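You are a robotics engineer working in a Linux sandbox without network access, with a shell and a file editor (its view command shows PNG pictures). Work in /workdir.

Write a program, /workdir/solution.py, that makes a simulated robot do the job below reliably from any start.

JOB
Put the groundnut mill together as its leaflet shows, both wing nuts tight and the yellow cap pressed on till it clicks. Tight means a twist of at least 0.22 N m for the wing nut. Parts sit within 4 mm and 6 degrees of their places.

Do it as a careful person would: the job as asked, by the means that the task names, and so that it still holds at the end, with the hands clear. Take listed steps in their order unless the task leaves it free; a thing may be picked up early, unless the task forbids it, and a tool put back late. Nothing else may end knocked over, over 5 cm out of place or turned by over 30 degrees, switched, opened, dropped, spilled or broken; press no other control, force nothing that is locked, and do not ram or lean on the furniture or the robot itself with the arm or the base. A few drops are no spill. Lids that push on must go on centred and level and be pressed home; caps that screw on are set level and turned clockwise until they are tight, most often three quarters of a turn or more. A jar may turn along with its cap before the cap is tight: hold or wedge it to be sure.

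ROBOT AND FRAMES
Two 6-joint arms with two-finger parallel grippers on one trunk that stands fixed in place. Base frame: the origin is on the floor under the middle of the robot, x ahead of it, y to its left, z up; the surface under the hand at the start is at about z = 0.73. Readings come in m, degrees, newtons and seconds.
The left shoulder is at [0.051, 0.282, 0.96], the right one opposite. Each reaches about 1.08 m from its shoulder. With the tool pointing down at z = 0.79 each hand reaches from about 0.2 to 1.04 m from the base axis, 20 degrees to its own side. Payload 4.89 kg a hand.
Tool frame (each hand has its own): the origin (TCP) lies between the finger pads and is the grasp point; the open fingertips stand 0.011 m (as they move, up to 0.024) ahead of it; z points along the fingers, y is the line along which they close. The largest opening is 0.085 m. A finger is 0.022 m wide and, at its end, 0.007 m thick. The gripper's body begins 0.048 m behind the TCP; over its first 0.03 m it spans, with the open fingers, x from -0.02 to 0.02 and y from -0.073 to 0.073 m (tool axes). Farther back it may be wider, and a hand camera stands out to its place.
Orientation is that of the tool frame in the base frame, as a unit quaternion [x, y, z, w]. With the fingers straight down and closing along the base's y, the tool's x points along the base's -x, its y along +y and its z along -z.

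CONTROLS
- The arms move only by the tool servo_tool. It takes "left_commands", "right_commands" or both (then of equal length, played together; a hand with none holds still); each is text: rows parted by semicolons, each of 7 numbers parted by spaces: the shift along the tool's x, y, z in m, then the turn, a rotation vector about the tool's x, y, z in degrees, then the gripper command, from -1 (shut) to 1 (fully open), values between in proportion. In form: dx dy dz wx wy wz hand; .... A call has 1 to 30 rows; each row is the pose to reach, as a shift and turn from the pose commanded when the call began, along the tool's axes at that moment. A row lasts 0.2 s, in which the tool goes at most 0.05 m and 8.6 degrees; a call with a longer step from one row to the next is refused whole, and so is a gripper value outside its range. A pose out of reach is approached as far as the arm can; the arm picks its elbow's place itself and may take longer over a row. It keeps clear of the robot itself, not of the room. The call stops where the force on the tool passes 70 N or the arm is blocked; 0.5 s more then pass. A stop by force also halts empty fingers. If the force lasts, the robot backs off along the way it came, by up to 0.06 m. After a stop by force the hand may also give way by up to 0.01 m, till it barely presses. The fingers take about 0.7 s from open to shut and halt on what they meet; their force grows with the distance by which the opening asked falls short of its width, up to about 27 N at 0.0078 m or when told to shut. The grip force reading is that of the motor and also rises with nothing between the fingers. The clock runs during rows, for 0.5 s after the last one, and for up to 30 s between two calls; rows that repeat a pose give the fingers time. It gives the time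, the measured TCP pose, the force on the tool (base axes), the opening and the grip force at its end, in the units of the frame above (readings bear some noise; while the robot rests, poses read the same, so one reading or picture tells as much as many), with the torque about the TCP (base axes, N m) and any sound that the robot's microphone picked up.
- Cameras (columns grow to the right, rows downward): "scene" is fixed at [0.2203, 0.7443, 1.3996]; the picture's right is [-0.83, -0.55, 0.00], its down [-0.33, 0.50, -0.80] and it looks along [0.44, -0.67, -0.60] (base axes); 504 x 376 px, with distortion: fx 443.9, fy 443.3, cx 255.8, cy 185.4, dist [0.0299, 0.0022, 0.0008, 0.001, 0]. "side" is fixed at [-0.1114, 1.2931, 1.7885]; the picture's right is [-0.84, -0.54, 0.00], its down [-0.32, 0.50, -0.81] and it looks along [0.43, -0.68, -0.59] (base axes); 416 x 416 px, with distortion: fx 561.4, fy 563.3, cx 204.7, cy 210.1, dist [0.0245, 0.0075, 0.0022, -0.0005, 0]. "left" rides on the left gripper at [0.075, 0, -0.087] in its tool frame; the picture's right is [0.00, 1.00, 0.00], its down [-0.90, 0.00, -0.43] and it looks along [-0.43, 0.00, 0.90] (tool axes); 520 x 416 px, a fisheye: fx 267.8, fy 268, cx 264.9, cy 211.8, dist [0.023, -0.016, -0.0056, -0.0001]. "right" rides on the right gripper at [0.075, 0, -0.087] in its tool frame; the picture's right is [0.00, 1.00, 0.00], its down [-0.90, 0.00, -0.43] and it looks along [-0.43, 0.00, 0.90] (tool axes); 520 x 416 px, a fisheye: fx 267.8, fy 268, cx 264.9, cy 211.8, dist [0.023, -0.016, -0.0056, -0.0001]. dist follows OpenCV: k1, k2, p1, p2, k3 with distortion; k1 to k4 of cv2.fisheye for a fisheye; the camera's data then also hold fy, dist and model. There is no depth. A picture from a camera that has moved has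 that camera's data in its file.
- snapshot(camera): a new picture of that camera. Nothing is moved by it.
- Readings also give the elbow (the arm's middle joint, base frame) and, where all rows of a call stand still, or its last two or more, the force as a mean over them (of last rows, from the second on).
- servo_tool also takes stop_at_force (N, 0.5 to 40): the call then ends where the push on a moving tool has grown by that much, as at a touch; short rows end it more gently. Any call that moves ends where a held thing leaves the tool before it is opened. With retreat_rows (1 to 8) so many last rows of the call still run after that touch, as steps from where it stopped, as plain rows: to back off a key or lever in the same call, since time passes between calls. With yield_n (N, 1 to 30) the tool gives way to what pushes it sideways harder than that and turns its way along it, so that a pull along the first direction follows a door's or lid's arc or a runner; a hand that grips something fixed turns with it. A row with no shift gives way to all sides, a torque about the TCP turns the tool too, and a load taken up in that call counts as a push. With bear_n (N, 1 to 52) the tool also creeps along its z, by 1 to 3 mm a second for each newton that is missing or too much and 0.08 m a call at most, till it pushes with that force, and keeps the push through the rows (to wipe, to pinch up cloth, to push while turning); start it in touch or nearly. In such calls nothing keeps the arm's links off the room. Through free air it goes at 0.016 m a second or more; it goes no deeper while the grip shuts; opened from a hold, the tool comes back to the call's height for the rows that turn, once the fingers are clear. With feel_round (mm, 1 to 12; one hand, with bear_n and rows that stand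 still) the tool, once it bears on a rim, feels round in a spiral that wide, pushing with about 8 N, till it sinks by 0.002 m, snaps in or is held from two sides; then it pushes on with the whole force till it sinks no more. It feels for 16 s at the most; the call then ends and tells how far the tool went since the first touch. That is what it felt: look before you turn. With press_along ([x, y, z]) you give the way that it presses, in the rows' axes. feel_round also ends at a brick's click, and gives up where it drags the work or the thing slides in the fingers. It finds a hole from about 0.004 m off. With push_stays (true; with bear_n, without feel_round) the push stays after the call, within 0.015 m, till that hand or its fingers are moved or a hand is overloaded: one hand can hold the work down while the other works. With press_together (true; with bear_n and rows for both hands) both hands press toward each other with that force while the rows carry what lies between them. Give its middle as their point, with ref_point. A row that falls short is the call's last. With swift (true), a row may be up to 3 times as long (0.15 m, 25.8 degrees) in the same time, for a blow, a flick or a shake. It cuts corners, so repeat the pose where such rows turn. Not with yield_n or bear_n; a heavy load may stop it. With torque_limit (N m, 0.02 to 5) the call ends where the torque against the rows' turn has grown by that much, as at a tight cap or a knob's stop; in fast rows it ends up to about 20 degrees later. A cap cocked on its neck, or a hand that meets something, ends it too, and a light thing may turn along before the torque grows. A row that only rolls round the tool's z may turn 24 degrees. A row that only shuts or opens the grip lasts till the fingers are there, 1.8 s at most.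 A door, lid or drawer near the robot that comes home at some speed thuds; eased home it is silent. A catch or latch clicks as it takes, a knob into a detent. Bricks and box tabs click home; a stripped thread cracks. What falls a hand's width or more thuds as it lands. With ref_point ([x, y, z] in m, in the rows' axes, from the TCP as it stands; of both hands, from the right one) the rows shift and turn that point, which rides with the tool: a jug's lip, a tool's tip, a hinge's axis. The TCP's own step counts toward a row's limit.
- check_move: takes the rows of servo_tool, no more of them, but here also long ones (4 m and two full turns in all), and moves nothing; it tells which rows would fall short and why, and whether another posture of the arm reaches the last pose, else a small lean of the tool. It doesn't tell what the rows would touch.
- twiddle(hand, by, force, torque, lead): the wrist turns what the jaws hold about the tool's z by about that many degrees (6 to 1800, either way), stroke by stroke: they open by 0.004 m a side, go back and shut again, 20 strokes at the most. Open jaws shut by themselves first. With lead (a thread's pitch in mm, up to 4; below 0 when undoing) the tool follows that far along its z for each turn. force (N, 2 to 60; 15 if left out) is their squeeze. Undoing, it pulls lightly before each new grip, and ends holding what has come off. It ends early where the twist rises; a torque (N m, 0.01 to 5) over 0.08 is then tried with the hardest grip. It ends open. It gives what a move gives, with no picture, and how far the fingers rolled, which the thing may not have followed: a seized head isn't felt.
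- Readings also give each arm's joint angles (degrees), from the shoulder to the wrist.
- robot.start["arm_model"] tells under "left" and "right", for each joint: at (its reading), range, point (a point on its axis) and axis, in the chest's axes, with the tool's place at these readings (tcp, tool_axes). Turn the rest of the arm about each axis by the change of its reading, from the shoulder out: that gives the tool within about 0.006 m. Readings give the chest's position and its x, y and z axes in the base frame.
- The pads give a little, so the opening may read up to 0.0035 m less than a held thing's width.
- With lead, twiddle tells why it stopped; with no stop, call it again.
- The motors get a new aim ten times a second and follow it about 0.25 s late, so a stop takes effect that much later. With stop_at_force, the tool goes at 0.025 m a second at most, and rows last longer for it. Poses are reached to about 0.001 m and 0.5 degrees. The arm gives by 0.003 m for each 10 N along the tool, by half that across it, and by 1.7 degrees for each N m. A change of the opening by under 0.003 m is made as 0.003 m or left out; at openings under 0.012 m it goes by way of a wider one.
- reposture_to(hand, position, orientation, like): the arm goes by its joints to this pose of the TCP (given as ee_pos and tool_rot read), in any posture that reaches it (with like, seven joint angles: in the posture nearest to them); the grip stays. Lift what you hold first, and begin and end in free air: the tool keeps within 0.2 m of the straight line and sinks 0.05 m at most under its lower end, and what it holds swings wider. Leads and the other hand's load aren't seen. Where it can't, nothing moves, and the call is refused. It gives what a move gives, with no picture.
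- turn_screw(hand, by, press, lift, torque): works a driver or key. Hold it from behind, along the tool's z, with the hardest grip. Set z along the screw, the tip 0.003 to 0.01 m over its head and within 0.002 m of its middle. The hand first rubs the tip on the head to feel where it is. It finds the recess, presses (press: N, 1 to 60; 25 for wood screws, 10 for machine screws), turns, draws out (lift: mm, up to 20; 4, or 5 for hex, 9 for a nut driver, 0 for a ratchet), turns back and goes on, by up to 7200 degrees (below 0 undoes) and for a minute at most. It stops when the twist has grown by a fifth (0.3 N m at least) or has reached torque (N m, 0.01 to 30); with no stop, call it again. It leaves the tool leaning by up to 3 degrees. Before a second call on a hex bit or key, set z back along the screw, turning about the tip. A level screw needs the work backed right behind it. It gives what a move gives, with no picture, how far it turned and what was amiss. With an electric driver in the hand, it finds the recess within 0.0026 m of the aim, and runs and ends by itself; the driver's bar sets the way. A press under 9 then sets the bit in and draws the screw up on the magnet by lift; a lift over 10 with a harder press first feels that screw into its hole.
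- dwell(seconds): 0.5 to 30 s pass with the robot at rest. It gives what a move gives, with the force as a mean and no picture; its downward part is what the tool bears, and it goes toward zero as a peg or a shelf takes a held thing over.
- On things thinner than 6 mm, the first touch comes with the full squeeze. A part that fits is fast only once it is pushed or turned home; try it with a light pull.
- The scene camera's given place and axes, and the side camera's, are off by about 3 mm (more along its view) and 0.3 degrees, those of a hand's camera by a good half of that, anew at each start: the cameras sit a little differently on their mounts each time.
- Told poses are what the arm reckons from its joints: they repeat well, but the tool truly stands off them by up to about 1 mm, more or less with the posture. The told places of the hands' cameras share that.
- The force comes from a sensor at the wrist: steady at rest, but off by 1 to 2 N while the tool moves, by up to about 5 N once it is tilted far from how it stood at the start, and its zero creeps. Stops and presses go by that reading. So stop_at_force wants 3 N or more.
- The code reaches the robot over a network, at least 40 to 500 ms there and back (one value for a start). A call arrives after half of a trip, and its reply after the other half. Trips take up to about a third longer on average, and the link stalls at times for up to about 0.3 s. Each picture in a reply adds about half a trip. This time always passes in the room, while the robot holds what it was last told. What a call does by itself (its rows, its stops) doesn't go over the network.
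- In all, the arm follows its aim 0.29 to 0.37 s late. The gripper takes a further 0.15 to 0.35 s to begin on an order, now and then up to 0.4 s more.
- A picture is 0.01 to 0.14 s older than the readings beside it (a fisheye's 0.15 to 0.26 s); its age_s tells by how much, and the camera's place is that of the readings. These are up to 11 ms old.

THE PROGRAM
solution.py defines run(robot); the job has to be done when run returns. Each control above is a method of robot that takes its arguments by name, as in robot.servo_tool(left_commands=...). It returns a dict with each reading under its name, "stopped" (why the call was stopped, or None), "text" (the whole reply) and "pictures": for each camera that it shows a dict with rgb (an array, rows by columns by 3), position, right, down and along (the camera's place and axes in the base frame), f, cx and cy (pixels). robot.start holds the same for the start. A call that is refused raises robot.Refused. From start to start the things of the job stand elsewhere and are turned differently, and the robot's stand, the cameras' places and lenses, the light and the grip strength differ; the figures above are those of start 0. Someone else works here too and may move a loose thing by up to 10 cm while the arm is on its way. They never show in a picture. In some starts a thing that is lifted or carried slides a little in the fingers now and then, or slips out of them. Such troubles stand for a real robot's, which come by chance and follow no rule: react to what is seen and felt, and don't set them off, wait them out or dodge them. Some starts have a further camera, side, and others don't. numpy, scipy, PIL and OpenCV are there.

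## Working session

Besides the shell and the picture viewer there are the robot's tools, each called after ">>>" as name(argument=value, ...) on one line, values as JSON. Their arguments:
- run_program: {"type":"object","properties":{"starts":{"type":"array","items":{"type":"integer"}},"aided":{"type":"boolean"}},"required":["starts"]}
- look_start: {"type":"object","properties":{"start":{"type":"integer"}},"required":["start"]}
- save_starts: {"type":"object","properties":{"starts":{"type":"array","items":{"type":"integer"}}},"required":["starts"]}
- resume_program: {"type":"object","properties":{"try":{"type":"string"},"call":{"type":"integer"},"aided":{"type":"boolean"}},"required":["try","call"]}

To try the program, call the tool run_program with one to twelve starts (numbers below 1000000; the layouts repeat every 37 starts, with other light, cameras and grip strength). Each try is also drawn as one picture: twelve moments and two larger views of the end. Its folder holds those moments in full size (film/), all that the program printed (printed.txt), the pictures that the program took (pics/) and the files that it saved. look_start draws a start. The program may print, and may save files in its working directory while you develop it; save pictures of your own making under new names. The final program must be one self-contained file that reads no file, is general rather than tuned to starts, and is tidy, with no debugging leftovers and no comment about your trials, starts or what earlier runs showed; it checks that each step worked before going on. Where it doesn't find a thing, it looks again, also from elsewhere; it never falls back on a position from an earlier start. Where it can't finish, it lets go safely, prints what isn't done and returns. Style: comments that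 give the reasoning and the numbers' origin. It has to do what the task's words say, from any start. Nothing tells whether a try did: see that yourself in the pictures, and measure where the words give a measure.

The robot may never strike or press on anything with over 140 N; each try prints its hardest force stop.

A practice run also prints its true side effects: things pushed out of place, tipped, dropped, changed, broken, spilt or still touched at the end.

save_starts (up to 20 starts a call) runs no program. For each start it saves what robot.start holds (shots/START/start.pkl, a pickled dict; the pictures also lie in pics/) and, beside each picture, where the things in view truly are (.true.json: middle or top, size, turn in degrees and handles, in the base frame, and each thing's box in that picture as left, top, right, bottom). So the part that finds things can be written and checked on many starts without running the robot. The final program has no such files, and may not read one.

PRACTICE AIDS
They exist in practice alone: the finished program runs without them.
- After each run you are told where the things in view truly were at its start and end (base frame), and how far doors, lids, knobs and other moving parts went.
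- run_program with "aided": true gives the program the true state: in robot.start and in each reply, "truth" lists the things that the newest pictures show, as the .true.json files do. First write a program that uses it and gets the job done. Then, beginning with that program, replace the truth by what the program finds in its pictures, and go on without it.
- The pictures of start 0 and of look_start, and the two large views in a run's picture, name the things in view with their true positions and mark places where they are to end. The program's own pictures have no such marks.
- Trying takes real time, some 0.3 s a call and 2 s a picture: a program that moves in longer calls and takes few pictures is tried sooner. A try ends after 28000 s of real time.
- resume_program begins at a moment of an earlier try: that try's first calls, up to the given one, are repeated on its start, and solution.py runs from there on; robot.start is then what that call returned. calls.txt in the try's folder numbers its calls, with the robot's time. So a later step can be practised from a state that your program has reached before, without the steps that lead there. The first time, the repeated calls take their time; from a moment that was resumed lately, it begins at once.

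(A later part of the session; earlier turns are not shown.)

```bash
cd /workdir && cat src/i_job.py | sed -n 520,700p; cat src/g_arm.py
```

```text
            self.study_mill(arm)
        poses = [raised(nut.pose, 0.015) @ grip_pose((0, 0, hold.height), yaw, 0, hold.width) for yaw in hold.yaws]
        over = arm.leaned(max(poses, key=lambda p: (arm.posture(p)[2] < 160, arm.posture(p)[2])), fingertip(hold.width) - 0.003)
        if over is None:
            raise Retry('the wing nut is out of reach')
        arm.travel(over, self.relief(), round(hold.width + 2 * hold.gap, 3))
        self.seat_in_doubt = True
        self.close_on(arm, raised(over, 0.012 * np.sin(np.radians(lean(over))) - 0.015), NUT, hold.width)
        turned, zero, lowest = 0.0, arm.twist, arm.pose[2, 3] + seated - nut.pose[2, 3] + 0.0005

        def regrip():
            """Half a turn back the wings stand as before."""
            arm.set_fingers(WINGS_FREE)
            arm.roll(-180, sink=arm.pose[2, 3] - lowest if turned > 500 else 0.0)
            arm.set_fingers(0.0)
            if abs(arm.opening - hold.width) > 0.004:
                arm.set_fingers(WINGS_FREE)
                raise Retry('the fingers lost the wing nut')

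        # It is pressed lightly until the thread has caught, and turned more slowly toward the end.
        while turned < 3600:
            before = arm.posture(arm.pose)[2]
            if before < -15:
                regrip()
                continue
            stroke, pressing = min(180, before + 160), {'bear_n': 4} if turned < 500 else {}
            stopped = arm.roll(stroke, 22 if turned < 1500 else 9, PITCH * stroke / 360, torque_limit=0.12, **pressing)
            turned += before - arm.posture(arm.pose)[2]
            note('stroke', arm=arm, turned=turned, zero=zero)  #dbg
            if stopped and abs(arm.twist - zero) > 0.08:
                break
        for _ in range(60):
            if abs(arm.twist - zero) > TIGHT_NUT:
                break
            if arm.posture(arm.pose)[2] < -MOST_ROLL + 4:
                regrip()
            arm.roll(3)
        tight = abs(arm.twist - zero) > TIGHT_NUT
        note('tight', arm=arm, zero=float(arm.twist - zero), turned=turned)  #dbg
        arm.set_fingers(WINGS_FREE)
        arm.lift(0.03)
        if not tight:
            raise Retry('the wing nut does not get tight')
        if not self.check_seat(arm) or self.mill[-1].pose[2, 3] > seated + 0.004:
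            self.seat_in_doubt = True
            raise Retry('the wing nut is not down on the bridge')

    def press_cap(self, cap):
        """Presses the cap home with the shut fingertips; its catch takes about 14 N."""
        arm = self.active
        tips = cap.pose[:3, 3] + (CAP.height + 0.008) * UP
        over = arm.aimed(tips + fingertip(0) * UP, np.copysign(90, arm.posture(arm.pose)[2]))
        if arm.spare(over) < 0:
            # A leaning hand presses with its nearer finger, whose middle lies 5 mm off its own.
            over = arm.leaned(shift(*0.005 * arm.posture(over)[0]) @ over, fingertip(0))
        if over is None:
            raise Retry('the cap is out of reach')
        arm.travel(over, self.relief(), 0.0)
        arm.touch(0.018)
        for force in (24, 34):
            arm.press(force, 10)
            top = apply(arm.pose, fingertip(0) * UP)[2] - TABLE
            note('pressed', arm=arm, clicked=arm.snapped, top=top)  #dbg
            if arm.snapped:
                break
        arm.lift(0.04)
        if not arm.snapped and abs(top - CAP_HOME) > 0.0015:
            self.seat_in_doubt = True
            raise Retry('the cap has not clicked')

    def advance(self):
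        if len(self.mill) > self.done + 1:
            if self.seat.kind is NUT:
                self.tighten(self.mill[-1])
            elif self.seat.kind is CAP:
                self.press_cap(self.mill[-1])
                self.check_crank()
            self.done += 1
            self.setbacks = self.detours = 0
        # Once the pan has left its place there is room for what has to come out from behind the mill.
        elif self.done < 2 or not any(self.stage(part) for part in self.hemmed_in if part in self.loose):
            for arm in self.arms:
                arm.snapped = False
            self.fill(self.seat)

    def recover(self):
        """Frees the hands, and has a new look at the seat or at everything."""
        for arm in self.arms:
            if arm.load:
                self.put_back(arm)
        if self.seat_in_doubt:
            arm = self.arm_for(self.seat_pose(self.seat)[:3, 3] + 0.05 * UP)
            try:
                if self.check_seat(arm):
                    return
            except Retry:
                self.survey()
                self.check_seat(arm)
                return
        self.survey()

    def run(self):
        step = self.survey
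        step = resumed(self, step)  #dbg
        for _ in range(100):
            try:
                checkpoint(self, step)  #dbg
                step()
                if self.done == len(SEATS):
                    return
                step = self.advance
            except Retry as trouble:
                print(f'Trying again: {trouble}.')
                note('retry', why=str(trouble))  #dbg
                self.setbacks += 1
                if self.setbacks > 7:
                    raise GiveUp(trouble)
                step = self.recover
        raise GiveUp('it takes too many moves')

    def finish(self):
        """Puts down what a hand still holds, and takes both hands out of the way."""
        for arm in sorted(self.arms, key=lambda a: a is not self.active):
            with contextlib.suppress(Retry):
                if arm.load:
                    self.put_back(arm)
            with contextlib.suppress(Retry):
                self.park(arm)


def run(robot):
    job = Job(robot)
    try:
        job.run()
        print('The mill is together.')
    except GiveUp as why:
        print(f'Not done, because {why}. Still to mount:', ', '.join(seat.kind.name for seat in SEATS[job.done:]))
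    finally:
        job.finish()


# --------------------------------------------------------------------------------------- obstacles

TIGHT, SNUG, ROOMY = 0.003, 0.006, 0.015  # sideways margins


class Relief:
    """The height of what stands on the table, cell by cell.

    Each thing counts as a column down to the table, so a hand that is clear at some pose can also come
    and go straight from above.
    """
    CORNER, CELL, SIZE = np.array([0.0, -0.8]), 0.0015, np.array([900, 1200])

    def __init__(self, *clouds):
        points = np.vstack([np.empty((0, 3)), *clouds])
        self.tops = {0: np.full(self.SIZE, TABLE, np.float32)}
        np.maximum.at(self.tops[0], self.cells(points), points[:, 2])

    def cells(self, points):
        return tuple(np.clip(((points[:, :2] - self.CORNER) / self.CELL).astype(int), 0, self.SIZE - 1).T)

    def height_map(self, margin):
        if margin not in self.tops:
            size = 2 * round(margin / self.CELL) + 1
            self.tops[margin] = cv2.dilate(self.tops[0], cv2.getStructuringElement(cv2.MORPH_ELLIPSE, (size, size)))
        return self.tops[margin]

    def height(self, points, margin):
        return self.height_map(margin)[self.cells(points)]

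    def lift(self, points, margin):
        """How far the points have to rise to be clear; less than 0 if they are."""
        return (self.height(points, margin) - points[:, 2]).max()


# -------------------------------------------------------------------------------------------- arms
# The links' sizes are those of robot.start['arm_model'].

UPPER_ARM, FOREARM = 0.425, 0.392
SPAN = 0.809  # shoulder to the forearm's end, with the elbow still bent by 16 degrees
SLACK = 0.004  # by which a pose on the way may lie beyond that
WRIST = 0.242  # from the TCP back to the wrist
WRIST_AHEAD, WRIST_ASIDE = 0.100, 0.134  # from the forearm's end to the wrist
MOST_ROLL = 168  # the last joint ends at 175
LIMB_RADII = 0.06, 0.06, 0.056, 0.05, 0.047  # of the housings at the elbow, the forearm's end, the two wrist joints and the flange
BOWL = unit(np.array([p for p in grid((-4, -4, -4), (4, 4, 0), 1).reshape(-1, 3) if abs(length(p) - 3.2) < 0.35]))
BRISK, STEADY, SLOW, CREEP = 0.04, 0.025, 0.005, 0.003  # per row of 0.2 s


def raised(pose, z):
    return shift(z=z) @ pose


def carried(opening, load):
    """The points of a hand and of what it holds, in the tool frame."""
    return np.vstack([hand_points(opening), *([load.skin] if load else [])])


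ANY_OPENING = np.vstack([hand_points(0.0), hand_points(OPEN)])


class Arm:
    def __init__(self, robot, name):
        self.robot, self.name, self.side = robot, name, 1 if name == 'left' else -1
        self.shoulder = np.add(robot.start['chest position'], robot.start['arm_model'][name]['point'][0])
        self.wood = np.array([165.0, 125.0, 108.0])
        self.asked = OPEN
        self.load = None  # the part in the fingers, its pose in the tool frame
        self.snapped = False
        self.read(robot.start)
        self.mount = inverse(self.pose) @ camera_pose(robot.start['pictures'][name])

    def read(self, reply):
        self.pose = shift(*reply[f'{self.name}_ee_pos'])
        self.pose[:3, :3] = Rotation.from_quat(reply[f'{self.name}_tool_rot']).as_matrix()
        self.opening = np.clip(reply[f'{self.name}_grip_width'], 0, OPEN)
        self.twist = np.dot(reply[f'{self.name}_moment'], self.pose[:3, 2])
        self.snapped |= 'heard: snap' in reply['text']

    @property
    def held(self):
        return Part(self.load.kind, self.pose @ self.load.pose)

    @property
    def foot(self):
        """The height of the held part's foot over the table."""
        return self.held.pose[2, 3] - TABLE

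    def look(self):
        return note_view(self, self.robot.snapshot(camera=self.name))  #dbg
        return View(self.robot.snapshot(camera=self.name)['pictures'][self.name], self)

    # What the arm can reach, and where its links are then

    def posture(self, pose):
        """The level direction of the arm's plane, the forearm's end, and the last joint's angle (anticlockwise)."""
        z = pose[:3, 2]
        out = pose[:3, 3] - WRIST * z - self.shoulder
        facing = np.arctan2(out[1], out[0]) + self.side * np.arcsin(min(1, WRIST_ASIDE / length(out[:2])))
        ahead, left = np.array([np.cos(facing), np.sin(facing), 0]), np.array([-np.sin(facing), np.cos(facing), 0])
        link = unit(np.cross(z, left))
        end = self.shoulder + out - WRIST_AHEAD * link + self.side * WRIST_ASIDE * left
        return ahead, end, -np.degrees(np.arctan2(link @ pose[:3, 1], -link @ pose[:3, 0]))

    def spare(self, pose):
        """How much farther the arm could stretch at the pose; less than 0 if it cannot take the pose."""
        ahead, end, roll = self.posture(pose)
        if abs(roll) > MOST_ROLL or pose[2, 2] > -0.45 or (end - self.shoulder) @ ahead < 0.12:
            return -1.0
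        return SPAN - length(end - self.shoulder)

    def limbs(self, pose):
        """Points on the underside of the forearm and the wrist."""
        ahead, end, _ = self.posture(pose)
        out = end - self.shoulder
        span = min(length(out), SPAN)
        rise = np.arctan2(out[2], out @ ahead) + np.arccos((UPPER_ARM ** 2 + span ** 2 - FOREARM ** 2) / (2 * UPPER_ARM * span))
        elbow = self.shoulder + UPPER_ARM * (np.cos(rise) * ahead + np.sin(rise) * UP)
        chain = [elbow, end, end - self.side * WRIST_ASIDE * np.cross(UP, ahead), *apply(pose, np.outer((-WRIST, -0.18), UP))]
        pairs = itertools.pairwise(np.c_[chain, LIMB_RADII])
        balls = np.vstack([np.linspace(a, b, 2 + int(length(b - a) / 0.03)) for a, b in pairs])[:, None]
        return (balls[..., :3] + balls[..., 3:] * BOWL).reshape(-1, 3)

    def aimed(self, position, roll):
        """The pose with the fingers down at the position, rolled from the arm's plane."""
        facing = heading(self.posture(shift(*position) @ DOWN)[0])
        return shift(*position) @ turn(UP, facing + roll) @ DOWN

    def drawn_in(self, position, roll):
        """Like aimed, but nearer to the shoulder if the position is out of reach."""
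        inward = unit((self.shoulder - position) * (1, 1, 0))
        poses = (self.aimed(position + way * inward, roll) for way in np.arange(0, 0.5, 0.005))
        return next((pose for pose in poses if self.spare(pose) > 0.002), self.aimed(position, roll))

    def leaned(self, pose, pivot=0.0):
        """The pose, leaning outward as little as brings it within reach (a degree gains 4 mm), or None.

        It turns about the point that lies pivot ahead of the TCP.
        """
        about, axis = shift(*apply(pose, pivot * UP)), np.cross(self.posture(pose)[0], UP)
        poses = (about @ turn(axis, degrees) @ inverse(about) @ pose for degrees in range(25))
        return next((pose for pose in poses if self.spare(pose) >= 0), None)

    def over(self, pose, z):
        """The pose raised to the height z, or as near to it as the arm reaches."""
        poses = (raised(pose, rise) for rise in np.linspace(max(0, z - pose[2, 3]), 0, 12))
        return next((high for high in poses if self.spare(high) > -SLACK), pose)

    # Paths

    def split(self, pose):
        """Position, tilt (a level rotation vector) and yaw, the yaw counted as the last joint has to turn."""
        tilt = unit(np.cross(pose[:3, 2], UP)) * (180 - lean(pose))
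        ahead, _, roll = self.posture(pose)
        about = heading(ahead) + roll
        return np.r_[pose[:3, 3], tilt, about + wrap(heading(-(turn(tilt, -1) @ pose)[:3, 0]) - about)]

    def line(self, start, goal, pace):
        """Poses after start up to goal; a row may turn by 8.6 degrees."""
        a, b = self.split(start), self.split(goal)

        def divided(rows):
            return [shift(*p[:3]) @ turn(p[3:6], 1) @ turn(UP, p[6]) @ DOWN for p in np.linspace(a, b, rows + 1)]

        turned = 4 * max(itertools.starmap(angle_between, itertools.pairwise(divided(4))))
        return divided(1 + int(max(length((b - a)[:3]) / pace, turned / 7.8)))[1:]

    def route(self, start, goal, relief, body, low):
        """Poses from above start to above goal at which the body's points clear the relief, or None.

        An empty hand stays high. A load stays low, and goes round tall things rather than over them.
        """
        level = (min if low else max)(start[2, 3], goal[2, 3])

        def least_height(pose):
            return pose[2, 3] + 0.012 + max(relief.lift(apply(pose, body), ROOMY), relief.lift(self.limbs(pose), ROOMY))

        def cleared(pose, least):
            high = self.over(raised(pose, least - pose[2, 3]), level)
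            if self.spare(high) > -SLACK:
                return high
            for _ in range(3):
                high = self.leaned(raised(pose, least - pose[2, 3]))
                if high is None or least_height(high) < least + 0.002:
                    return high
                least = least_height(high)
            return None

        straight = self.line(start, goal, STEADY)
        middle = straight[len(straight) // 2]
        across = unit(np.cross((goal - start)[:3, 3], UP))
        inward = unit((self.shoulder - middle[:3, 3]) * (1, 1, 0))
        routes = []
        for detour in (0 * UP, 0.1 * across, -0.1 * across, 0.08 * inward, 0.16 * inward):
            via = shift(*detour) @ middle
            poses = [start, *self.line(start, via, STEADY), *self.line(via, goal, STEADY)] if detour.any() else [start, *straight]
            # The arm rounds corners, so it rises a row early; and it does not dip between two obstacles.
            need = ndimage.maximum_filter1d([least_height(pose) for pose in poses], 3)
            need = np.minimum(np.maximum.accumulate(need), np.maximum.accumulate(need[::-1])[::-1])
            poses = list(map(cleared, poses, need))
            if all(pose is not None for pose in poses):
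                routes.append((np.mean([pose[2, 3] for pose in poses]) + 0.3 * length(detour), poses))
                if not low or need.max() <= max(need[0], level) + 0.03:
                    break
        return min(routes, key=lambda r: r[0])[1] if routes else None

    # Moves

    def send(self, steps, **options):
        """Plays steps that are given in the tool frame. Returns whether one of the options ended the call."""
        command, width = 2 * self.asked / OPEN - 1, self.opening
        rows = [(*T[:3, 3], *Rotation.from_matrix(T[:3, :3]).as_rotvec(degrees=True), command) for T in steps]
        text = '; '.join(' '.join(f'{value:.5f}' for value in row) for row in rows)
        try:
            reply = self.robot.servo_tool(**{f'{self.name}_commands': text}, **options)
        except self.robot.Refused as why:
            raise Retry(f'a move was refused ({why})')
        self.read(reply)
        note_call(self, steps, options, reply)  #dbg
        why = reply['stopped'] or ''
        if self.load and ('left the tool' in why or self.opening < 0.0015):
            kind, self.load = self.load.kind, None
            self.set_fingers(min(round(width + 0.014, 3), OPEN))  # lest they catch it again by some corner
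            raise Retry(f'the {kind.name} slipped out of the fingers')
        if 'blocked' in why or 'its limit' in why:
            raise Retry(f'the {self.name} arm met something')
        return bool(why)

    def follow(self, poses, pace, **options):
        """Goes through the poses, and returns whether it stopped at a touch.

        Steps are taken from the measured pose, so each call also makes up for what the last one missed.
        """
        rows = [row for a, b in itertools.pairwise([self.pose, *poses]) for row in self.line(a, b, pace)]
        rows += rows[-1:] * 2  # the arm is 0.3 s behind its aim, and a picture another 0.2 s
        while rows:
            # A row's turn is told as a rotation vector, which is unique only below half a turn.
            count = (np.cumsum(list(map(angle_between, [self.pose, *rows], rows[:30]))) < 175).sum()
            if self.send([inverse(self.pose) @ row for row in rows[:count]], **options):
                return True
            rows = rows[count:]
        if length((self.pose - poses[-1])[:3, 3]) > 0.005:
            raise Retry(f'the {self.name} arm fell short')
        return False

    def bring(self, poses, pace, **options):
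        """Like follow, for poses of the held part."""
        return self.follow([pose @ inverse(self.load.pose) for pose in poses], pace, **options)

    def travel(self, goal, relief, opening=OPEN, **guard):
        """Up, across and down to the goal; by touch where it comes down close beside something.

        An empty hand takes on the given opening once it is up.
        """
        def go(poses, pace, **options):
            if self.follow(poses, pace, **options):
                raise Retry(f'the {self.name} hand met something')

        shape = carried(round(self.opening, 3) if self.load else opening, self.load)
        poses = self.route(self.pose, goal, relief, shape if self.load else ANY_OPENING, self.load is not None)
        if poses is None:
            raise Retry(f'the {self.name} arm has no free way')
        if poses[0][2, 3] > self.pose[2, 3] + 0.003:
            go([self.over(self.pose, poses[0][2, 3]), poses[0]], STEADY, **guard)
        if not self.load:
            self.asked = opening
        go([*poses, self.over(goal, poses[-1][2, 3])], STEADY if self.load else BRISK, **guard)
        left = self.pose[2, 3] - goal[2, 3]
        close = np.clip(relief.lift(apply(goal, shape), SNUG) + 0.006, 0, max(0, left))
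        if abs(left - close) > 0.002:
            go([raised(goal, close)], STEADY, **guard)
        if close > 0.002:
            go([goal], SLOW, stop_at_force=8)

    def settle(self, goal):
        """The joints have about 0.5 mm of slack, so the hand comes to an exact pose from the same side each time."""
        back = self.over(shift(y=0.002 * self.side) @ goal, goal[2, 3] + 0.008)
        self.follow([back, back, self.over(goal, goal[2, 3] + 0.006), goal], STEADY)

    def lift(self, height):
        top = self.over(self.pose, self.pose[2, 3] + height)
        self.send([inverse(self.pose) @ row for row in self.line(self.pose, top, 0.01)])

    def touch(self, depth, pace=CREEP, force=4):
        """Straight down by depth; returns whether it met something on the way."""
        return self.follow([raised(self.pose, -depth)], pace, stop_at_force=force)

    def press(self, force, rows, **options):
        return self.send([np.eye(4)] * rows, bear_n=force, press_along=list(-self.pose[2, :3]), **options)

    def roll(self, degrees, pace=22, sink=0.0, **options):
        """Turns about the tool's z (clockwise, seen from above) and sinks meanwhile."""
        shares = np.linspace(0, 1, 1 + int(np.ceil(abs(degrees) / pace)))[1:]
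        return self.send([shift(*-sink * s * self.pose[2, :3]) @ turn(UP, degrees * s) for s in (*shares, 1, 1)], **options)

    def swing(self, pivot, *angles):
        """Turns about the z axis of the pivot, to each of the angles in turn."""
        grip = inverse(pivot) @ self.pose
        for a, b in itertools.pairwise((0, *angles)):
            self.follow([pivot @ turn(UP, angle) @ grip for angle in np.linspace(a, b, 2 + int(abs(b - a) / 5))[1:]], STEADY)

    def set_fingers(self, opening):
        if opening != self.asked:
            self.asked = opening
            self.send([np.eye(4)] * 4)
```

```bash
cd /workdir && cat src/h_plan.py; cat src/b_parts.py
```

```text
# ---------------------------------------------------------------------------------- grips and seats

EVERY_WAY = range(0, 360, 15)
PITCHES = (0, 15, -15, 30, -30, 45, -45)

# How a standing part is taken. height: of the pads' lowest corner over the part's foot. yaws: at 0 the fingers
# close along the part's y. gap: room beside each open finger. aside: the grip's distance from the upright axis at x.
Hold = collections.namedtuple('Hold', 'height width yaws gap aside pitches x', defaults=(EVERY_WAY, 0.006, 0.0, PITCHES, 0.0))
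HOLDS = {
    PAN: Hold(0.015, 0.047, gap=0.0055),  # too wide for the hand: by its inner tube
    BUSH: Hold(0.027, 0.031),
    SPINDLE: Hold(0.153, 0.013, range(30, 360, 60), gap=0.007),  # on two flats
    BURR: Hold(0.0025, 0.0575),
    WORM: Hold(0.024, 0.024),
    SPACER: Hold(0.046, 0.018),
    PLATE: Hold(0.002, 0.071, (0, 15, -15, 30, -30, 180, 165, -165, 150, -150)),
    HOPPER: Hold(0.047, 0.004, gap=0.007, aside=0.043, pitches=(30, -30, 38, -38, 45, -45)),  # too wide: by its rim
    BRIDGE: Hold(0.002, 0.032, (0, 180)),
    NUT: Hold(0.0035, 0.0164, (0, 180), gap=0.007),  # its wings stand out at both sides of the pads
    CRANK: Hold(0.009, 0.0256, (90, -90)),  # closing across its arm, the pads would let it swing down
    CAP: Hold(0.003, 0.0223),
}
# Good for moving a part, but not for putting it in its seat: the nut by its wing tips, the crank by its knob.
ROUGH_HOLDS = {NUT: [Hold(height, 0.039, (90, -90)) for height in (0.008, 0.0135)],  # the higher one clears the base
               CRANK: [Hold(0.028, 0.021, (60, 90, 120, -60, -90, -120), x=0.0855)]}

# Where a part that has toppled is taken: points on it, the width there, and whether the fingers have to close along its x.
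TOPPLED = {
    BUSH: ([(0, 0, 0.030)], 0.031, False),
    SPINDLE: ([(0, 0, 0.082), (0, 0, 0.092), (0, 0, 0.104)], 0.014, False),  # round its centre of mass, or it swings down
    WORM: ([(0, 0, 0.022)], 0.024, False),
    SPACER: ([(0, 0, 0.034), (0, 0, 0.048)], 0.018, False),
    HOPPER: ([(0, 0, 0.004)], 0.033, False),
    NUT: ([(0, 0, 0.012)], 0.039, True),
    CRANK: ([(0.0855, 0, 0.035)], 0.021, True),
    CAP: ([(0, 0, 0.009)], 0.0223, False),
}

# The leaflet's order. x: along the base. z: of the part's foot over the table.
# entries: the heights of its foot at which it has to find a post, a hole or a hexagon on the way down.
Seat = collections.namedtuple('Seat', 'kind x z entries')
POST_TOP, SPINDLE_TOP, SMALL_HEX, BIG_HEX = 0.187, 0.2225, 0.212, 0.194
THREAD = 0.0075  # how far over the bridge a wing nut comes to rest on its thread
SEATS = [Seat(BUSH, 0, 0.019, (0.044,)),
         Seat(PAN, 0, 0.014, (0.055, 0.044)),
         Seat(SPINDLE, 0, 0.021, (0.055,)),
         Seat(BURR, 0, 0.061, (SPINDLE_TOP, BIG_HEX)),
         Seat(WORM, 0, 0.076, (SPINDLE_TOP, BIG_HEX)),
         *[Seat(SPACER, x, 0.014, (POST_TOP,)) for x in POSTS],
         Seat(PLATE, 0, 0.078, (SPINDLE_TOP, POST_TOP)),
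         Seat(HOPPER, 0, 0.081, (SPINDLE_TOP, 0.116, 0.090)),
         *[Seat(SPACER, x, 0.090, (POST_TOP,)) for x in POSTS],
         Seat(BRIDGE, 0, 0.155, (SPINDLE_TOP, BIG_HEX, POST_TOP)),
         *[Seat(NUT, x, 0.167 + THREAD, (POST_TOP,)) for x in POSTS],
         Seat(CRANK, 0, 0.194, (SPINDLE_TOP, SMALL_HEX)),
         Seat(CAP, 0, 0.216, (SPINDLE_TOP,))]

# pose: of the TCP. held: the part, with its pose in the tool frame. hover: how far over the pose the hand takes its last look.
Grip = collections.namedtuple('Grip', 'cost arm pose held width opening hover')
# goal: the pose of the part, which the fingers let go of when it is still rise above that.
Plan = collections.namedtuple('Plan', 'cost grip goal rise')


def grip_pose(point, yaw, pitch, width, aside=0.0):
    """The TCP with the pads' lowest corner at the point's height, and most of the pads over the point."""
    sine, cosine = np.sin(np.radians(abs(pitch))), np.cos(np.radians(pitch))
    front = shift(np.sign(pitch) * PAD * (cosine - 1 + abs(pitch) / 45), aside, PAD * sine)
    return shift(*point) @ turn(UP, yaw) @ front @ turn(Y, -pitch) @ DOWN @ shift(z=-fingertip(width))


def is_upright(part):
    return part.pose[2, 2] > 0.97


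def grip_poses(part, rough):
    """Yields the TCP's pose, the part's pose once it is gripped, the width and the gap of each way to take a part."""
    kind = part.kind
    if is_upright(part) or kind is HOPPER and not is_standing(part):
        for hold in [HOLDS[kind], *ROUGH_HOLDS.get(kind, []) * rough]:
            for yaw, pitch, aside in itertools.product(hold.yaws, hold.pitches, {hold.aside, -hold.aside}):
                yield part.pose @ grip_pose((hold.x, 0, hold.height), yaw, pitch, hold.width, aside), part.pose, hold.width, hold.gap
        # Fingers that close askew on a wing nut turn it straight.
        for askew, yaw, pitch in itertools.product((20, -20, 40, -40) * (rough and kind is NUT), (0, 180), PITCHES):
            pose, hold = part.pose @ turn(UP, askew), HOLDS[NUT]
            yield pose @ grip_pose((0, 0, hold.height), yaw, pitch, hold.width), pose, hold.width, hold.gap + abs(askew) / 10000
    elif kind in TOPPLED and (rough or kind not in (NUT, CRANK)):
        points, width, along_x = TOPPLED[kind]
        rolls = kind in (BUSH, WORM, SPACER, CAP) and not is_standing(part)
        # A spacer goes on either end up; the spindle is taken to face the fingers with two flats.
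        poses = {SPACER: [part.pose, end_for_end(part)], SPINDLE: [part.pose @ turn(UP, heading(part.pose[2]) + 30)]}
        for pose in poses.get(kind, [part.pose]):
            first = heading(pose[:3, 0]) + 90 if along_x else heading(pose[:3, 2])
            yaws = EVERY_WAY if is_standing(part) and not along_x else (first, first + 180)
            for (x, y, z), yaw, pitch in itertools.product(apply(pose, points), yaws, (*PITCHES, 38, -38, 55, -55)):
                point = x, y, max(z - 0.010, TABLE + 0.002)
                tool = grip_pose(point, yaw, pitch, width)
                # With the camera under the hand, the righted spindle would hide its own foot from it.
                if rough or kind is not SPINDLE or tool[2, 0] > 0:
                    yield tool, pose, width, 0.007
                for askew in (30, -30) * (rough and rolls):
                    straightened = shift(*point) @ turn(UP, askew) @ inverse(shift(*point))
                    yield straightened @ tool, straightened @ pose, width, 0.016
        for yaw, pitch in itertools.product((90, -90) * (rough and rolls), PITCHES):
            by_its_ends = grip_pose(part.middle - 0.006 * UP, heading(part.pose[:3, 2]) + yaw, pitch, kind.height)
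            yield by_its_ends, part.pose, kind.height, 0.007


def strain(arm, pose, relief):
    """A cost for the arm's posture: tilted or nearly stretched, it is less exact. None if it is out of reach or in the way."""
    spare = arm.spare(pose)
    if spare < 0 or relief.lift(arm.limbs(pose), SNUG) > 0:
        return None
    return (180 - lean(pose)) / 15 + max(0, 1 - spare / 0.03) + max(0, abs(arm.posture(pose)[2]) - 120) / 100


def crowding(points, relief):
    """A cost for how near things are to the points; None if they touch."""
    return next((cost for margin, cost in ((ROOMY, 0.0), (SNUG, 0.8), (TIGHT, 2.5)) if relief.lift(points, margin) < -0.0005), None)


def find_grips(arms, part, relief, rough=False):
    """All grips on the part that an arm can come down to among the things in the relief."""
    own, grips = Relief(part.skin), []
    for pose, part_pose, width, gap in grip_poses(part, rough):
        opening = min(round(width + 2 * gap, 3), OPEN)
        points = apply(pose, hand_points(opening))
        crowded = crowding(points, relief)
        if crowded is None or own.lift(points, TIGHT / 2) > 0:
            continue
        hover = np.clip(own.lift(points, ROOMY) + 0.02, 0.035, 0.07)
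        highest = raised(pose, max(hover, relief.lift(points, ROOMY) + 0.012))
        for arm in arms:
            cost = strain(arm, pose, relief)
            if cost is not None and arm.spare(highest) >= 0:
                grips.append(Grip(cost + crowded, arm, pose, Part(part.kind, inverse(pose) @ part_pose), width, opening, hover))
    return grips


def burdens(part, other):
    """Whether a part stands or leans on another one."""
    points = part.skin
    under = other.distance(points[:, None] * (1, 1, 0) + np.outer(TABLE + np.arange(0.003, 0.04, 0.006), UP)) < 0.001
    return other is not part and bool((under & (points[:, 2:] > TABLE + np.arange(0.003, 0.04, 0.006))).any()) and \
        part.middle[2] > other.middle[2]


def first_with_a_way(plans, relief, above):
    """The cheapest plan for which there is a way from the grip to above the goal."""
    for plan in sorted(plans, key=lambda p: p.cost)[:25]:
        grip = plan.grip
        if grip.arm.route(grip.pose, raised(plan.goal, above) @ inverse(grip.held.pose), relief, carried(grip.width, grip.held), low=True):
            return plan
    return None


def plan_seating(grips, seat, goals, relief):
    """The best of the grips, and of the goals (the seat at each of its turns), for putting a part in its seat.

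    Where the hand would meet the spindle or a post it lets go early, once the part is 20 mm past its last entry,
    and the part slides the rest of the way.
    """
    most_rise, above = max(0.0, seat.entries[-1] - 0.02 - seat.z), seat.entries[0] + 0.008 - seat.z
    judged, plans = {}, []

    def judge(grip, pose):
        points = apply(pose, hand_points(grip.opening))
        rise, roomy = (max(0.0, relief.lift(points, margin) + 0.0008) for margin in (TIGHT, SNUG))
        if rise > most_rise + 0.0015 or grip.arm.spare(raised(pose, above)) < 0:
            return None, 0
        rise += 0.003 * (rise > 0.0015)
        cost = strain(grip.arm, raised(pose, rise), relief)
        unseen = relief.lift(apply(raised(pose, above), SIGHT), SNUG) > 0
        return cost if cost is None else cost + (roomy > rise + 0.002) + 3 * unseen + 10 * rise + 300 * max(0, rise - 0.065), rise

    for grip, goal in itertools.product(grips, goals):
        pose = goal @ inverse(grip.held.pose)
        key = grip.arm.name, grip.opening, *np.round(pose[:3].ravel(), 3)
        if key not in judged:
            judged[key] = judge(grip, pose)
        cost, rise = judged[key]
        if cost is not None:
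            rolled = abs(grip.arm.posture(pose)[2] - grip.arm.posture(grip.pose)[2])
            plans.append(Plan(grip.cost + cost + rolled / 400, grip, goal, rise))
    return first_with_a_way(plans, relief, above)


def stances(part, grip):
    """Yields the turns at which a gripped part may be put down, each with the way in which it then lies (0 if it stands).

    A toppled part is turned upright about the line between the pads, or as far as the wrist allows. Or it is laid down
    again, its top toward the robot, so that a hand that leans outward can take it. The spindle cannot stand at all.
    """
    pose = grip.pose @ grip.held.pose
    pose[:3, 3] = 0
    axis = grip.pose[:3, 1] if is_standing(part) else unit(np.cross(pose[:3, 2], UP))
    if part.kind is not SPINDLE:
        for righted, sign in itertools.product({lean(pose), min(lean(pose), 105), min(lean(pose), 90)}, {1, -1 if lean(pose) > 165 else 1}):
            yield from ((turn(UP, yaw) @ turn(axis, sign * righted) @ pose, 0) for yaw in range(0, 360, 45))
    if not is_standing(part):
        yield from ((turn(UP, way - heading(pose[:3, 2])) @ pose, way) for way in (125, 150, 210, 235))


def plan_staging(grips, part, relief, reserved, area):
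    """The best plan for putting a part on a free spot in the area, well within reach.

    reserved is the relief with all that the spot has to keep clear of.
    """
    kind, spots = part.kind, grid((0.45, -0.3, TABLE), (0.9, 0.55, TABLE), 0.015).reshape(-1, 3)
    spots = spots[length((spots - part.middle)[:, :2]) > 0.03 * is_upright(part)]
    free = reserved.CELL * ndimage.distance_transform_edt(reserved.height_map(TIGHT) < TABLE + 0.001)
    wanted = length(kind.high[:2] - kind.low[:2]) / 2 + 0.04

    @functools.cache
    def best_spots(arm, way):
        """A lying part needs room along its length, and beyond its top for the leaning hand."""
        along = np.linspace(-kind.height / 2, max(kind.height / 2, 0.06), 9) if way else [0]
        covered = [spots + step * turn(UP, way)[:3, 0] for step in along]
        room = np.min([free[reserved.cells(points)] for points in covered], axis=0)
        inside = np.flatnonzero(np.all([area.find_simplex(points[:, :2]) >= 0 for points in covered], axis=0))
        far = np.maximum(length((spots - arm.shoulder)[:, :2]) - 0.78, 0)
        costs = 60 * np.maximum(wanted - room, 0) + 40 * far + 2 * length(spots - part.middle)
        return [(costs[k], spots[k]) for k in inside[np.argsort(costs[inside])[:40:10]]]

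    plans = []
    for grip in sorted(grips, key=lambda g: g.cost)[:80]:
        arm, body = grip.arm, carried(grip.opening, grip.held)
        for turned, way in stances(part, grip):
            for spot_cost, spot in best_spots(arm, way):
                goal = shift(*spot[:2]) @ rested(kind, turned)
                tool = goal @ inverse(grip.held.pose)
                cost = strain(arm, tool, relief)
                crowded = None if cost is None else crowding(apply(raised(tool, 0.001), body), reserved)
                if crowded is not None:
                    cost += spot_cost + crowded + lean(goal) / 8 + abs(arm.posture(tool)[2] - arm.posture(grip.pose)[2]) / 400
                    plans.append(Plan(grip.cost + cost, grip, goal, 0.0))
        # A toppled part is best stood upright at once, which takes one of the dearer, leaning grips.
        if len(plans) > (150 if is_upright(part) else 1000):
            break
    return first_with_a_way(plans, relief, 0.02)


# ------------------------------------------------------------------------------------------ parts
# Sizes were measured on the parts, with the hand cameras and the fingers' opening.

POSTS = (-0.068, 0.068)
ON_SIDE, UPSIDE_DOWN = (Y, 90), (Y, 180)


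def bar(hub, bore, arm):
    """The plate and the bridge: a ring with two arms that end in eyes for the posts."""
    z = (0.0003, 0.0114)
    return [Round(hub, z, bore), Box((bore + 0.002, 0.060), (-arm, arm), z), Box((-0.060, -bore - 0.002), (-arm, arm), z),
            *[Round(0.0128, z, 0.0044, x) for x in POSTS]]


BASE = Kind('base', 'red', 180, [Box((-0.0873, 0.0873), (-0.0573, 0.0573), (0, 0.0122)), Round(0.0203, (0.0122, 0.043), 0.011),
                                 *[Round(0.0035, (0.0122, 0.1864), x=x) for x in POSTS]],
            coloured=Box((-0.0875, 0.0875), (-0.0575, 0.0575), (0.006, 0.014)))
PAN = Kind('pan', 'steel', 0, [Round((0.0494, 0.050), (0, 0.0337), 0.0466), Round(0.048, (0, 0.003), 0.021),
                               Round(0.0235, (0, 0.0262), 0.0209)], [UPSIDE_DOWN], Round(0.050, (0.028, 0.035)))
BUSH = Kind('bush', 'yellow', 0, [Round(0.010, (0, 0.0343), 0.0063), Round((0.0153, 0.0159), (0.026, 0.0354), 0.0076)],
            [(Y, 77), UPSIDE_DOWN])
SPINDLE = Kind('spindle', 'steel', 60, [Round(0.0058, (0, 0.034)), Round(0.0128, (0.0345, 0.040)),
                                        Round(0.0066, (0.040, 0.173), hexagon=True), Round(0.0046, (0.173, 0.191), hexagon=True),
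                                        Round(0.0029, (0.191, 0.2008))],
               [(Y, a) for a in (93, 83, 73, 103, 113)], Round(0.013, (0.038, 0.043)))
BURR = Kind('burr', 'dark', 60, [Round(0.029, (0.0003, 0.0147), 0.0067, hex_bore=True)])
WORM = Kind('worm', 'steel', 60, [Round((0.0115, 0.0105), (0.001, 0.0395), 0.0067, hex_bore=True)], [ON_SIDE])
SPACER = Kind('spacer', 'dark', 0, [Round(0.0087, (0, 0.0638), 0.0044)], [ON_SIDE, (Y, 70)])
PLATE = Kind('plate', 'red', 180, bar(0.0357, 0.018, 0.0098))
HOPPER = Kind('hopper', 'steel', 0, [Round(0.0152, (0, 0.009), 0.014), Round((0.0152, 0.044), (0.009, 0.047), (0.014, 0.0412)),
                                     Round(0.0441, (0.047, 0.0598), 0.0412)], [(Y, 59), UPSIDE_DOWN], Round(0.0445, (0.050, 0.061)))
BRIDGE = Kind('bridge', 'blue', 180, bar(0.0158, 0.0083, 0.0089))
NUT = Kind('wing nut', 'yellow', 180, [Round(0.0085, (0, 0.0098), 0.004), Box((-0.0194, -0.010), (-0.0019, 0.0019), (0.007, 0.0173)),
                                       Box((0.010, 0.0194), (-0.0019, 0.0019), (0.007, 0.0173))], [(X, 125), UPSIDE_DOWN])
CRANK = Kind('crank', 'dark', 360, [Round(0.013, (0, 0.0164), 0.0046, hex_bore=True), Box((0.010, 0.096), (-0.0076, 0.0076), (0, 0.0063)),
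                                    Round(0.011, (0.0063, 0.058), x=0.0855)], [(X, 92), (X, -92)],
             Shape(Round(0.013, (0, 0.016)), Box((0, 0.075), (-0.007, 0.007), (0, 0.006))))
CAP = Kind('cap', 'yellow', 0, [Round(0.0109, (0, 0.012), 0.003), Round(0.0109, (0.012, 0.0172))], [ON_SIDE, UPSIDE_DOWN])
# The board in which the spindle stands, with a peg for a spacer at each corner.
HOLDER = Kind('holder', None, 90, [Box((-0.061, 0.061), (-0.061, 0.061), (0, 0.012)), Round(0.0157, (0.012, 0.040), 0.0065),
                                   *[Box(x, y, (0.012, 0.028)) for x, y in itertools.product([(-0.047, -0.041), (0.041, 0.047)], repeat=2)]])
```

```bash
cd /workdir && cat src/y_debug.py; cat t_bar.py; cat p_bar.py; cat summ.py; cat lg.py; cat tools_edit.py
```

```text
# ---- development only
import pickle, resource, time, traceback, types
np.set_printoptions(precision=4, suppress=True, linewidth=250)
LOG = open('log.txt', 'w')
DBG = dict(t=0.0, n=0, truth=[], records=[], calls=0)
NAMES = {'base': 'mill base', 'pan': 'paste pan', 'bush': 'spindle bush', 'spindle': 'mill spindle', 'burr': 'grinding burr', 'worm': 'feed worm',
         'spacer': 'post spacer', 'plate': 'grinding plate', 'hopper': 'mill hopper', 'bridge': 'mill bridge', 'wing nut': 'wing nut',
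         'crank': 'mill crank', 'cap': 'spindle cap'}


def log(*a):
    print('%6.1f' % DBG['t'], *a, file=LOG, flush=True)


def note_call(arm, steps, options, reply):
    DBG['t'] = reply['time_s']; DBG['calls'] += 1
    extra = [l[:150] for l in reply['text'].split('\n') if not l.startswith(('left_', 'right_', 'chest', 'time_s', 'left joints', 'right joints', 'stops so far'))]
    extra = ['F' if 'as much as was asked' in e else e for e in extra]
    log('   .', DBG['calls'] + DBG['n'], arm.name[0], len(steps), arm.pose[:3, 3], 'roll %.1f tilt %.1f' % (arm.posture(arm.pose)[2], 180 - lean(arm.pose)), 'w %.4f' % arm.opening,
        'F', reply[arm.name + '_force'], 'tw %.2f' % arm.twist, list(options), extra or '')


def note_view(arm, reply):
    view = View(reply['pictures'][arm.name], arm)
    DBG['n'] += 1
    view.id, view.truth = DBG['n'], reply.get('truth') or []
    pic = dict(reply['pictures'][arm.name]); pic['rgb'] = cv2.imencode('.png', pic['rgb'])[1]
    pickle.dump(dict(pic=pic, arm=arm.name, pose=arm.pose, opening=arm.opening, mount=arm.mount, truth=view.truth), open('v%03d.pkl' % view.id, 'wb'))
    return view


def versus(part, views):
    c = [t for v in views for t in v.truth if t['name'] == NAMES.get(part.kind.name)]
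    if not c:
        return ''
    t = min(c, key=lambda t: length(part.middle - t['centre']))
    yaw = ' yaw %.1f' % wrap(heading(part.pose[:3, 0]) - t['yaw'], part.kind.period) if part.kind.period else ''
    return 'ERR %s%s tilt %s/%.1f' % (((part.middle - t['centre']) * 1000).round(1), yaw, t['tilt'], lean(part.pose))


def note(tag, **k):
    part, views, msg = k.get('part'), k.get('views', []), ''
    if part is not None:
        msg += '%s %s' % (part.kind.name, part.middle)
    if 'support' in k:
        msg += ' sup %.2f' % k['support']
    if 'before' in k:
        d = part.middle - Part(part.kind, k['before']).middle
        if 'arm' in k:
            d = d @ k['arm'].pose[:3, :3]
        R = part.pose[:3, :3] @ k['before'][:3, :3].T
        msg += ' moved %s rot %s' % ((d * 1000).round(1), (Rotation.from_matrix(R).as_rotvec(degrees=True) @ (k['arm'].pose[:3, :3] if 'arm' in k else np.eye(3))).round(1))
    if part is not None and views:
        msg += ' ' + versus(part, views)
    if tag == 'plan':
        p = k['plan']; g = p.grip; T = p.goal @ inverse(g.held.pose)
        msg += ' %s cost %.1f/%.1f tilt %.0f->%.0f roll %.0f->%.0f rise %.3f goal %s' % (g.arm.name, g.cost, p.cost, 180 - lean(g.pose), 180 - lean(T), g.arm.posture(g.pose)[2], g.arm.posture(T)[2], p.rise, p.goal[:3, 3])
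    if tag == 'survey':
        DBG['survey'] = [types.SimpleNamespace(truth=v.truth) for v in views]
    if tag == 'found':
        job = k['job']
        for p in job.parts:
            msg += '\n          %s %s lean %.0f %s' % (p.kind.name, p.middle, lean(p.pose), versus(p, DBG['survey']))
        msg += '\n          hemmed ' + str([(p.kind.name, p.middle.round(3)) for p in job.hemmed_in])
        DBG['job'] = job
    for key in ('why', 'miss', 'colour', 'foot', 'through', 'turned', 'zero', 'clicked', 'top'):
        if key in k:
            msg += ' %s %s' % (key, round(k[key], 4) if isinstance(k[key], float) else k[key])
    log(tag.upper(), msg, [v.id for v in views][:4] or '', 'cpu %.0f' % time.process_time())
    job = DBG.get('job')
    DBG['records'].append(dict(tag=tag, t=DBG['t'], views=[v.id for v in views], part=part and (part.kind.name, part.pose), before=k.get('before'), support=k.get('support'), extra={a: b for a, b in k.items() if isinstance(b, (float, str, bool))},
                               mill=job and [(p.kind.name, p.pose) for p in job.mill], loose=job and [(p.kind.name, p.pose) for p in job.loose + job.holder],
                               surfaces=job.surfaces.astype(np.float32) if tag == 'found' else None))


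RESUME = None
DEFAULTS = {}
STOP_AT = None
STATES = {}


def freeze(o):
    if isinstance(o, Kind): return ('#kind', o.name)
    if isinstance(o, Part): return ('#part', id(o), o.kind.name, o.pose.copy(), o.studied)
    if isinstance(o, Arm): return ('#arm', o.name)
    if isinstance(o, (list, set)): return type(o)(freeze(x) for x in o)
    return copy.deepcopy(o) if isinstance(o, np.random.Generator) else o


def checkpoint(job, step):
    calls = DBG['calls'] + DBG['n']
    STATES[calls] = dict(job={k: freeze(v) if k != 'first_look' else ([], []) for k, v in vars(job).items()}, step=step.__name__, dbg={k: DBG[k] for k in ('t', 'n', 'calls')},
                         arms=[{k: freeze(v) for k, v in vars(a).items() if k != 'robot'} for a in job.arms])
    if STOP_AT is not None and job.done >= STOP_AT:
        raise GiveUp('test ends')
    if step.__name__ == 'recover' or len(job.mill) <= job.done + 1 or job.seat.kind in (NUT, CAP):
        log('STEP', calls, step.__name__, job.done, job.seat.kind.name)


def resumed(job, step):
    return getattr(job, RESUME['step']) if RESUME else step


real_init = Job.__init__


def thawing_init(job, robot):
    if not RESUME:
        return real_init(job, robot)
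    kinds = {k.name: k for k in globals().values() if isinstance(k, Kind)}
    arms, parts = {n: Arm.__new__(Arm) for n in ('left', 'right')}, {}

    def thaw(o):
        if isinstance(o, tuple) and o and isinstance(o[0], str):
            if o[0] == '#kind': return kinds[o[1]]
            if o[0] == '#arm': return arms[o[1]]
            p = parts.setdefault(o[1], Part(kinds[o[2]], o[3])); p.studied = o[4]
            return p
        return type(o)(thaw(x) for x in o) if isinstance(o, (list, set)) else o
    for d in RESUME['arms']:
        vars(arms[d['name']]).update({k: thaw(v) for k, v in d.items()}, robot=robot)
    vars(job).update({k: thaw(v) for k, v in RESUME['job'].items()})
    DBG.update(RESUME['dbg'], job=job, survey=[])
    views = []
    for d in RESUME['first'][0]:
        d['pic']['rgb'] = cv2.imdecode(d['pic']['rgb'], 1)
        views.append(View(d['pic'], arms[d['arm']]))
        views[-1].hand = Part(gripper(d['opening']), d['pose'])
    job.first_look = views, [Part(kinds[n], T) for n, T in RESUME['first'][1]]
    for k, v in DEFAULTS.items():
        vars(job).setdefault(k, v)


Job.__init__ = thawing_init
real_run = run


def run(robot):
    try:
        real_run(robot)
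    except BaseException:
        log(traceback.format_exc())
        print(traceback.format_exc()[-600:])
    pickle.dump(DBG['records'], open('records.pkl', 'wb'))
    pickle.dump(STATES, open('states.pkl', 'wb'))
    log('END', resource.getrusage(0).ru_maxrss // 1024, 'MB')
import glob,re,collections
for d in sorted(glob.glob('runs/02[5-9]_*')+glob.glob('runs/03[3-9]_*')+glob.glob('runs/04*')):
    try: L=open(d+'/log.txt').read().split('\n')
    except OSError: continue
    out=[];cur=None
    for l in L:
        m=re.match(r' *\S+ PLAN (plate|bridge).*tilt (\d+)->(\d+)',l)
        if m: cur=(m[1],m[3])
        m=re.match(r' *\S+ LOAD (plate|bridge) \[ *\S+ +\S+ +(\S+?) *\].*tilt (\d+)/(\S+)',l)
        if m and float(m[2])<0.93: out.append('%s%s:%s'%(m[1][0],cur[1],m[3]))
    if any(int(o.split(':')[1])>1 for o in out): print(d[5:],' '.join(out))
    for o in out: collections.Counter
    globals().setdefault('A',[]).extend(out)
c=collections.Counter((o.split(':')[0],int(o.split(':')[1])>2) for o in A); print(sorted(c.items()))
METHODS = {'A': None, 'D': (0.0015, 0.0002, 2.0), 'E': (0.001, 0.0003, 3.0)}
rng = np.random.default_rng(2)
TRIALS = [(m, o) for o in [(0.0009 * np.cos(a), 0.0009 * np.sin(a), rng.choice([-0.5, 0.5])) for a in rng.uniform(0, 6.28, 12)] for m in METHODS]
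RESULT = collections.defaultdict(list)
REF = []
real_read = Arm.read


def read(self, reply):
    real_read(self, reply)
    self.force, self.moment = np.array(reply[f'{self.name}_force']), np.array(reply[f'{self.name}_moment'])


Arm.read = read


def ease(arm, goal, step, give, give_yaw):
    arm.send([np.eye(4)] * 3)
    force, moment = arm.force, arm.moment
    for _ in range(14):
        push, twist = (arm.force - force), (arm.moment - moment)
        log('EASE foot %.4f' % arm.foot, 'F', (push @ goal[:3, :3]).round(1), 'M', (twist @ goal[:3, :3]).round(2), 'at', (apply(inverse(goal), arm.held.pose[:3, 3])[:2] * 1000).round(1), 'yaw %.1f' % wrap(yaw_of(arm.held.pose) - yaw_of(goal), 180))
        if arm.foot < POST_TOP - 0.0065:
            break
        about = shift(*arm.pose[:3, 3])
        move = shift(*(push * (give, give, 0) - step * UP)) @ about @ turn(UP, twist[2] * give_yaw) @ inverse(about)
        arm.send([inverse(arm.pose) @ move @ arm.pose] * 4)


def insert(self, seat, plan):
    arm, above = plan.grip.arm, seat.entries[0] + 0.008 - seat.z
    arm.travel(raised(self.seat_pose(seat, plan.goal), above) @ inverse(arm.load.pose), self.relief())
    self.setbacks = 0
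    while TRIALS:
        view = arm.look()
        self.check_load(arm, view)
        method, (dx, dy, dyaw) = TRIALS.pop(0)
        ref = self.seat_pose(seat, plan.goal)
        if REF:
            ref = shift(*REF[-1][:2, 3], ref[2, 3]) @ turn(UP, yaw_of(ref) + wrap(yaw_of(REF[-1]) - yaw_of(ref), 180))
        goal = ref @ shift(dx, dy) @ turn(UP, dyaw)
        arm.settle(raised(goal, above) @ inverse(arm.load.pose))
        arm.bring([raised(goal, POST_TOP + 0.004 - seat.z)], CREEP, stop_at_force=4)
        if METHODS[method]:
            arm.bring([raised(goal, POST_TOP + 0.001 - seat.z)], CREEP)
            ease(arm, ref, *METHODS[method])
        else:
            arm.bring([raised(goal, POST_TOP - 0.007 - seat.z)], CREEP, stop_at_force=9)
        view = arm.look()
        t = [t for t in view.truth if t['name'] == 'grinding plate'][0]
        tb = [t for t in view.truth if t['name'] == 'mill base'][0]
        RESULT[method].append(t['tilt'])
        log('TRIAL', method, 'off %.1f %.1f %.1f' % (dx * 1000, dy * 1000, dyaw), 'tilt', t['tilt'], 'foot %.4f' % arm.foot, 'tw %.2f' % arm.twist, 'base', tb['centre'], tb['yaw'])
        self.check_load(arm, view)
        if t['tilt'] <= 1 and METHODS[method]:
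            REF.append(arm.held.pose)
        here = shift(*arm.held.pose[:2, 3], ref[2, 3]) @ turn(UP, yaw_of(arm.held.pose))
        level = arm.foot - seat.z + POSTS[1] * np.sin(np.radians(lean(arm.held.pose)))
        arm.bring([raised(here, min(level, above)), raised(here, above)], CREEP, stop_at_force=12)
        if abs(lean(arm.pose) - lean(plan.grip.pose)) > 12:
            raise Retry('regrip')
    print(dict(RESULT))
    raise GiveUp('test ends')


def recover(self):
    for arm in self.arms:
        if arm.load:
            self.put_back(arm)
    if not any(p.kind is PLATE for p in self.loose):
        print(dict(RESULT))
        raise GiveUp('lost')


Job.insert, Job.recover = insert, recover
"""python3 summ.py RUN [v]: one short report for each start of a run"""
import sys,glob,re
for d in sorted(glob.glob(f'/workdir/runs/{sys.argv[1]}_*'),key=lambda d:int(d.split('start')[-1])):
    try: L=open(d+'/log.txt').read().split('\n')
    except OSError: print(d,'no log'); continue
    ev=[]; feel=0; cur=''
    for l in L:
        w=l.split()
        if len(w)<2: continue
        if w[1]=='.':
            if 'feel_round' in l: feel+=1
            if 'heard: thud' in l: ev.append(f'thud@{w[0][:-2]}({cur})')
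            continue
        if w[1]=='PLAN': cur=w[2]
        if w[1]=='RETRY': ev.append('\n    %s R: %s;'%(w[0][:-2],re.sub(r' +cpu.*','',l.split(' why ')[1])[:90]))
        if w[1]=='TIGHT': ev.append('nut(%s)'%re.sub(r' +cpu.*','',l.split('TIGHT')[1]).strip().replace('turned ','').replace('zero ',''))
        if 'Error' in l: ev.append('\n    '+l[:200])
    t=[l.split()[0] for l in L if l.split()[1:2]==['END']]
    print(d.split('start')[-1],'t',t,'feel',feel,open(d+'/printed.txt').read().strip().split('\n')[-1][:110],' '.join(ev))
"""python3 lg.py RUN START t0 t1 [notags|tag regex]"""
import sys,re
run,s,t0,t1=sys.argv[1],sys.argv[2],float(sys.argv[3]),float(sys.argv[4]); pat=sys.argv[5] if len(sys.argv)>5 else ''
keep=False
for l in open(f'/workdir/runs/{run}_start{s}/log.txt'):
    m=re.match(r' *(\d+\.\d) ',l)
    if m: keep=t0<=float(m.group(1))<=t1 and (re.search(pat,l) if pat else ' SETTLE' not in l)
    if keep:
        l=re.sub(r' +cpu.*','',l.rstrip()).replace("'stop_at_force'",'S').replace("'bear_n', 'press_along', 'feel_round'",'feel').replace("'bear_n', 'press_along'",'press').replace('the left tool went since the first touch','went').replace('the right tool went since the first touch','went')
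        l=re.sub(r'stopped in row \d+ \(\w+ hand\): ','',l); l=re.sub(r'; the commanded pose.*?\'','\'',l); l=l.replace(' []','').replace("it sank and bears again, or is held from two sides",'sank')
        print(re.sub(r' +',' ',l).replace('[ ','[').replace(' ]',']')[:230])
def sub(p,*pairs):
    p='/workdir/src/'+p if '/' not in p else p
    s=open(p).read()
    for a,b in pairs:
        assert s.count(a)==1,(p,a,s.count(a))
        s=s.replace(a,b)
    open(p,'w').write(s)
```

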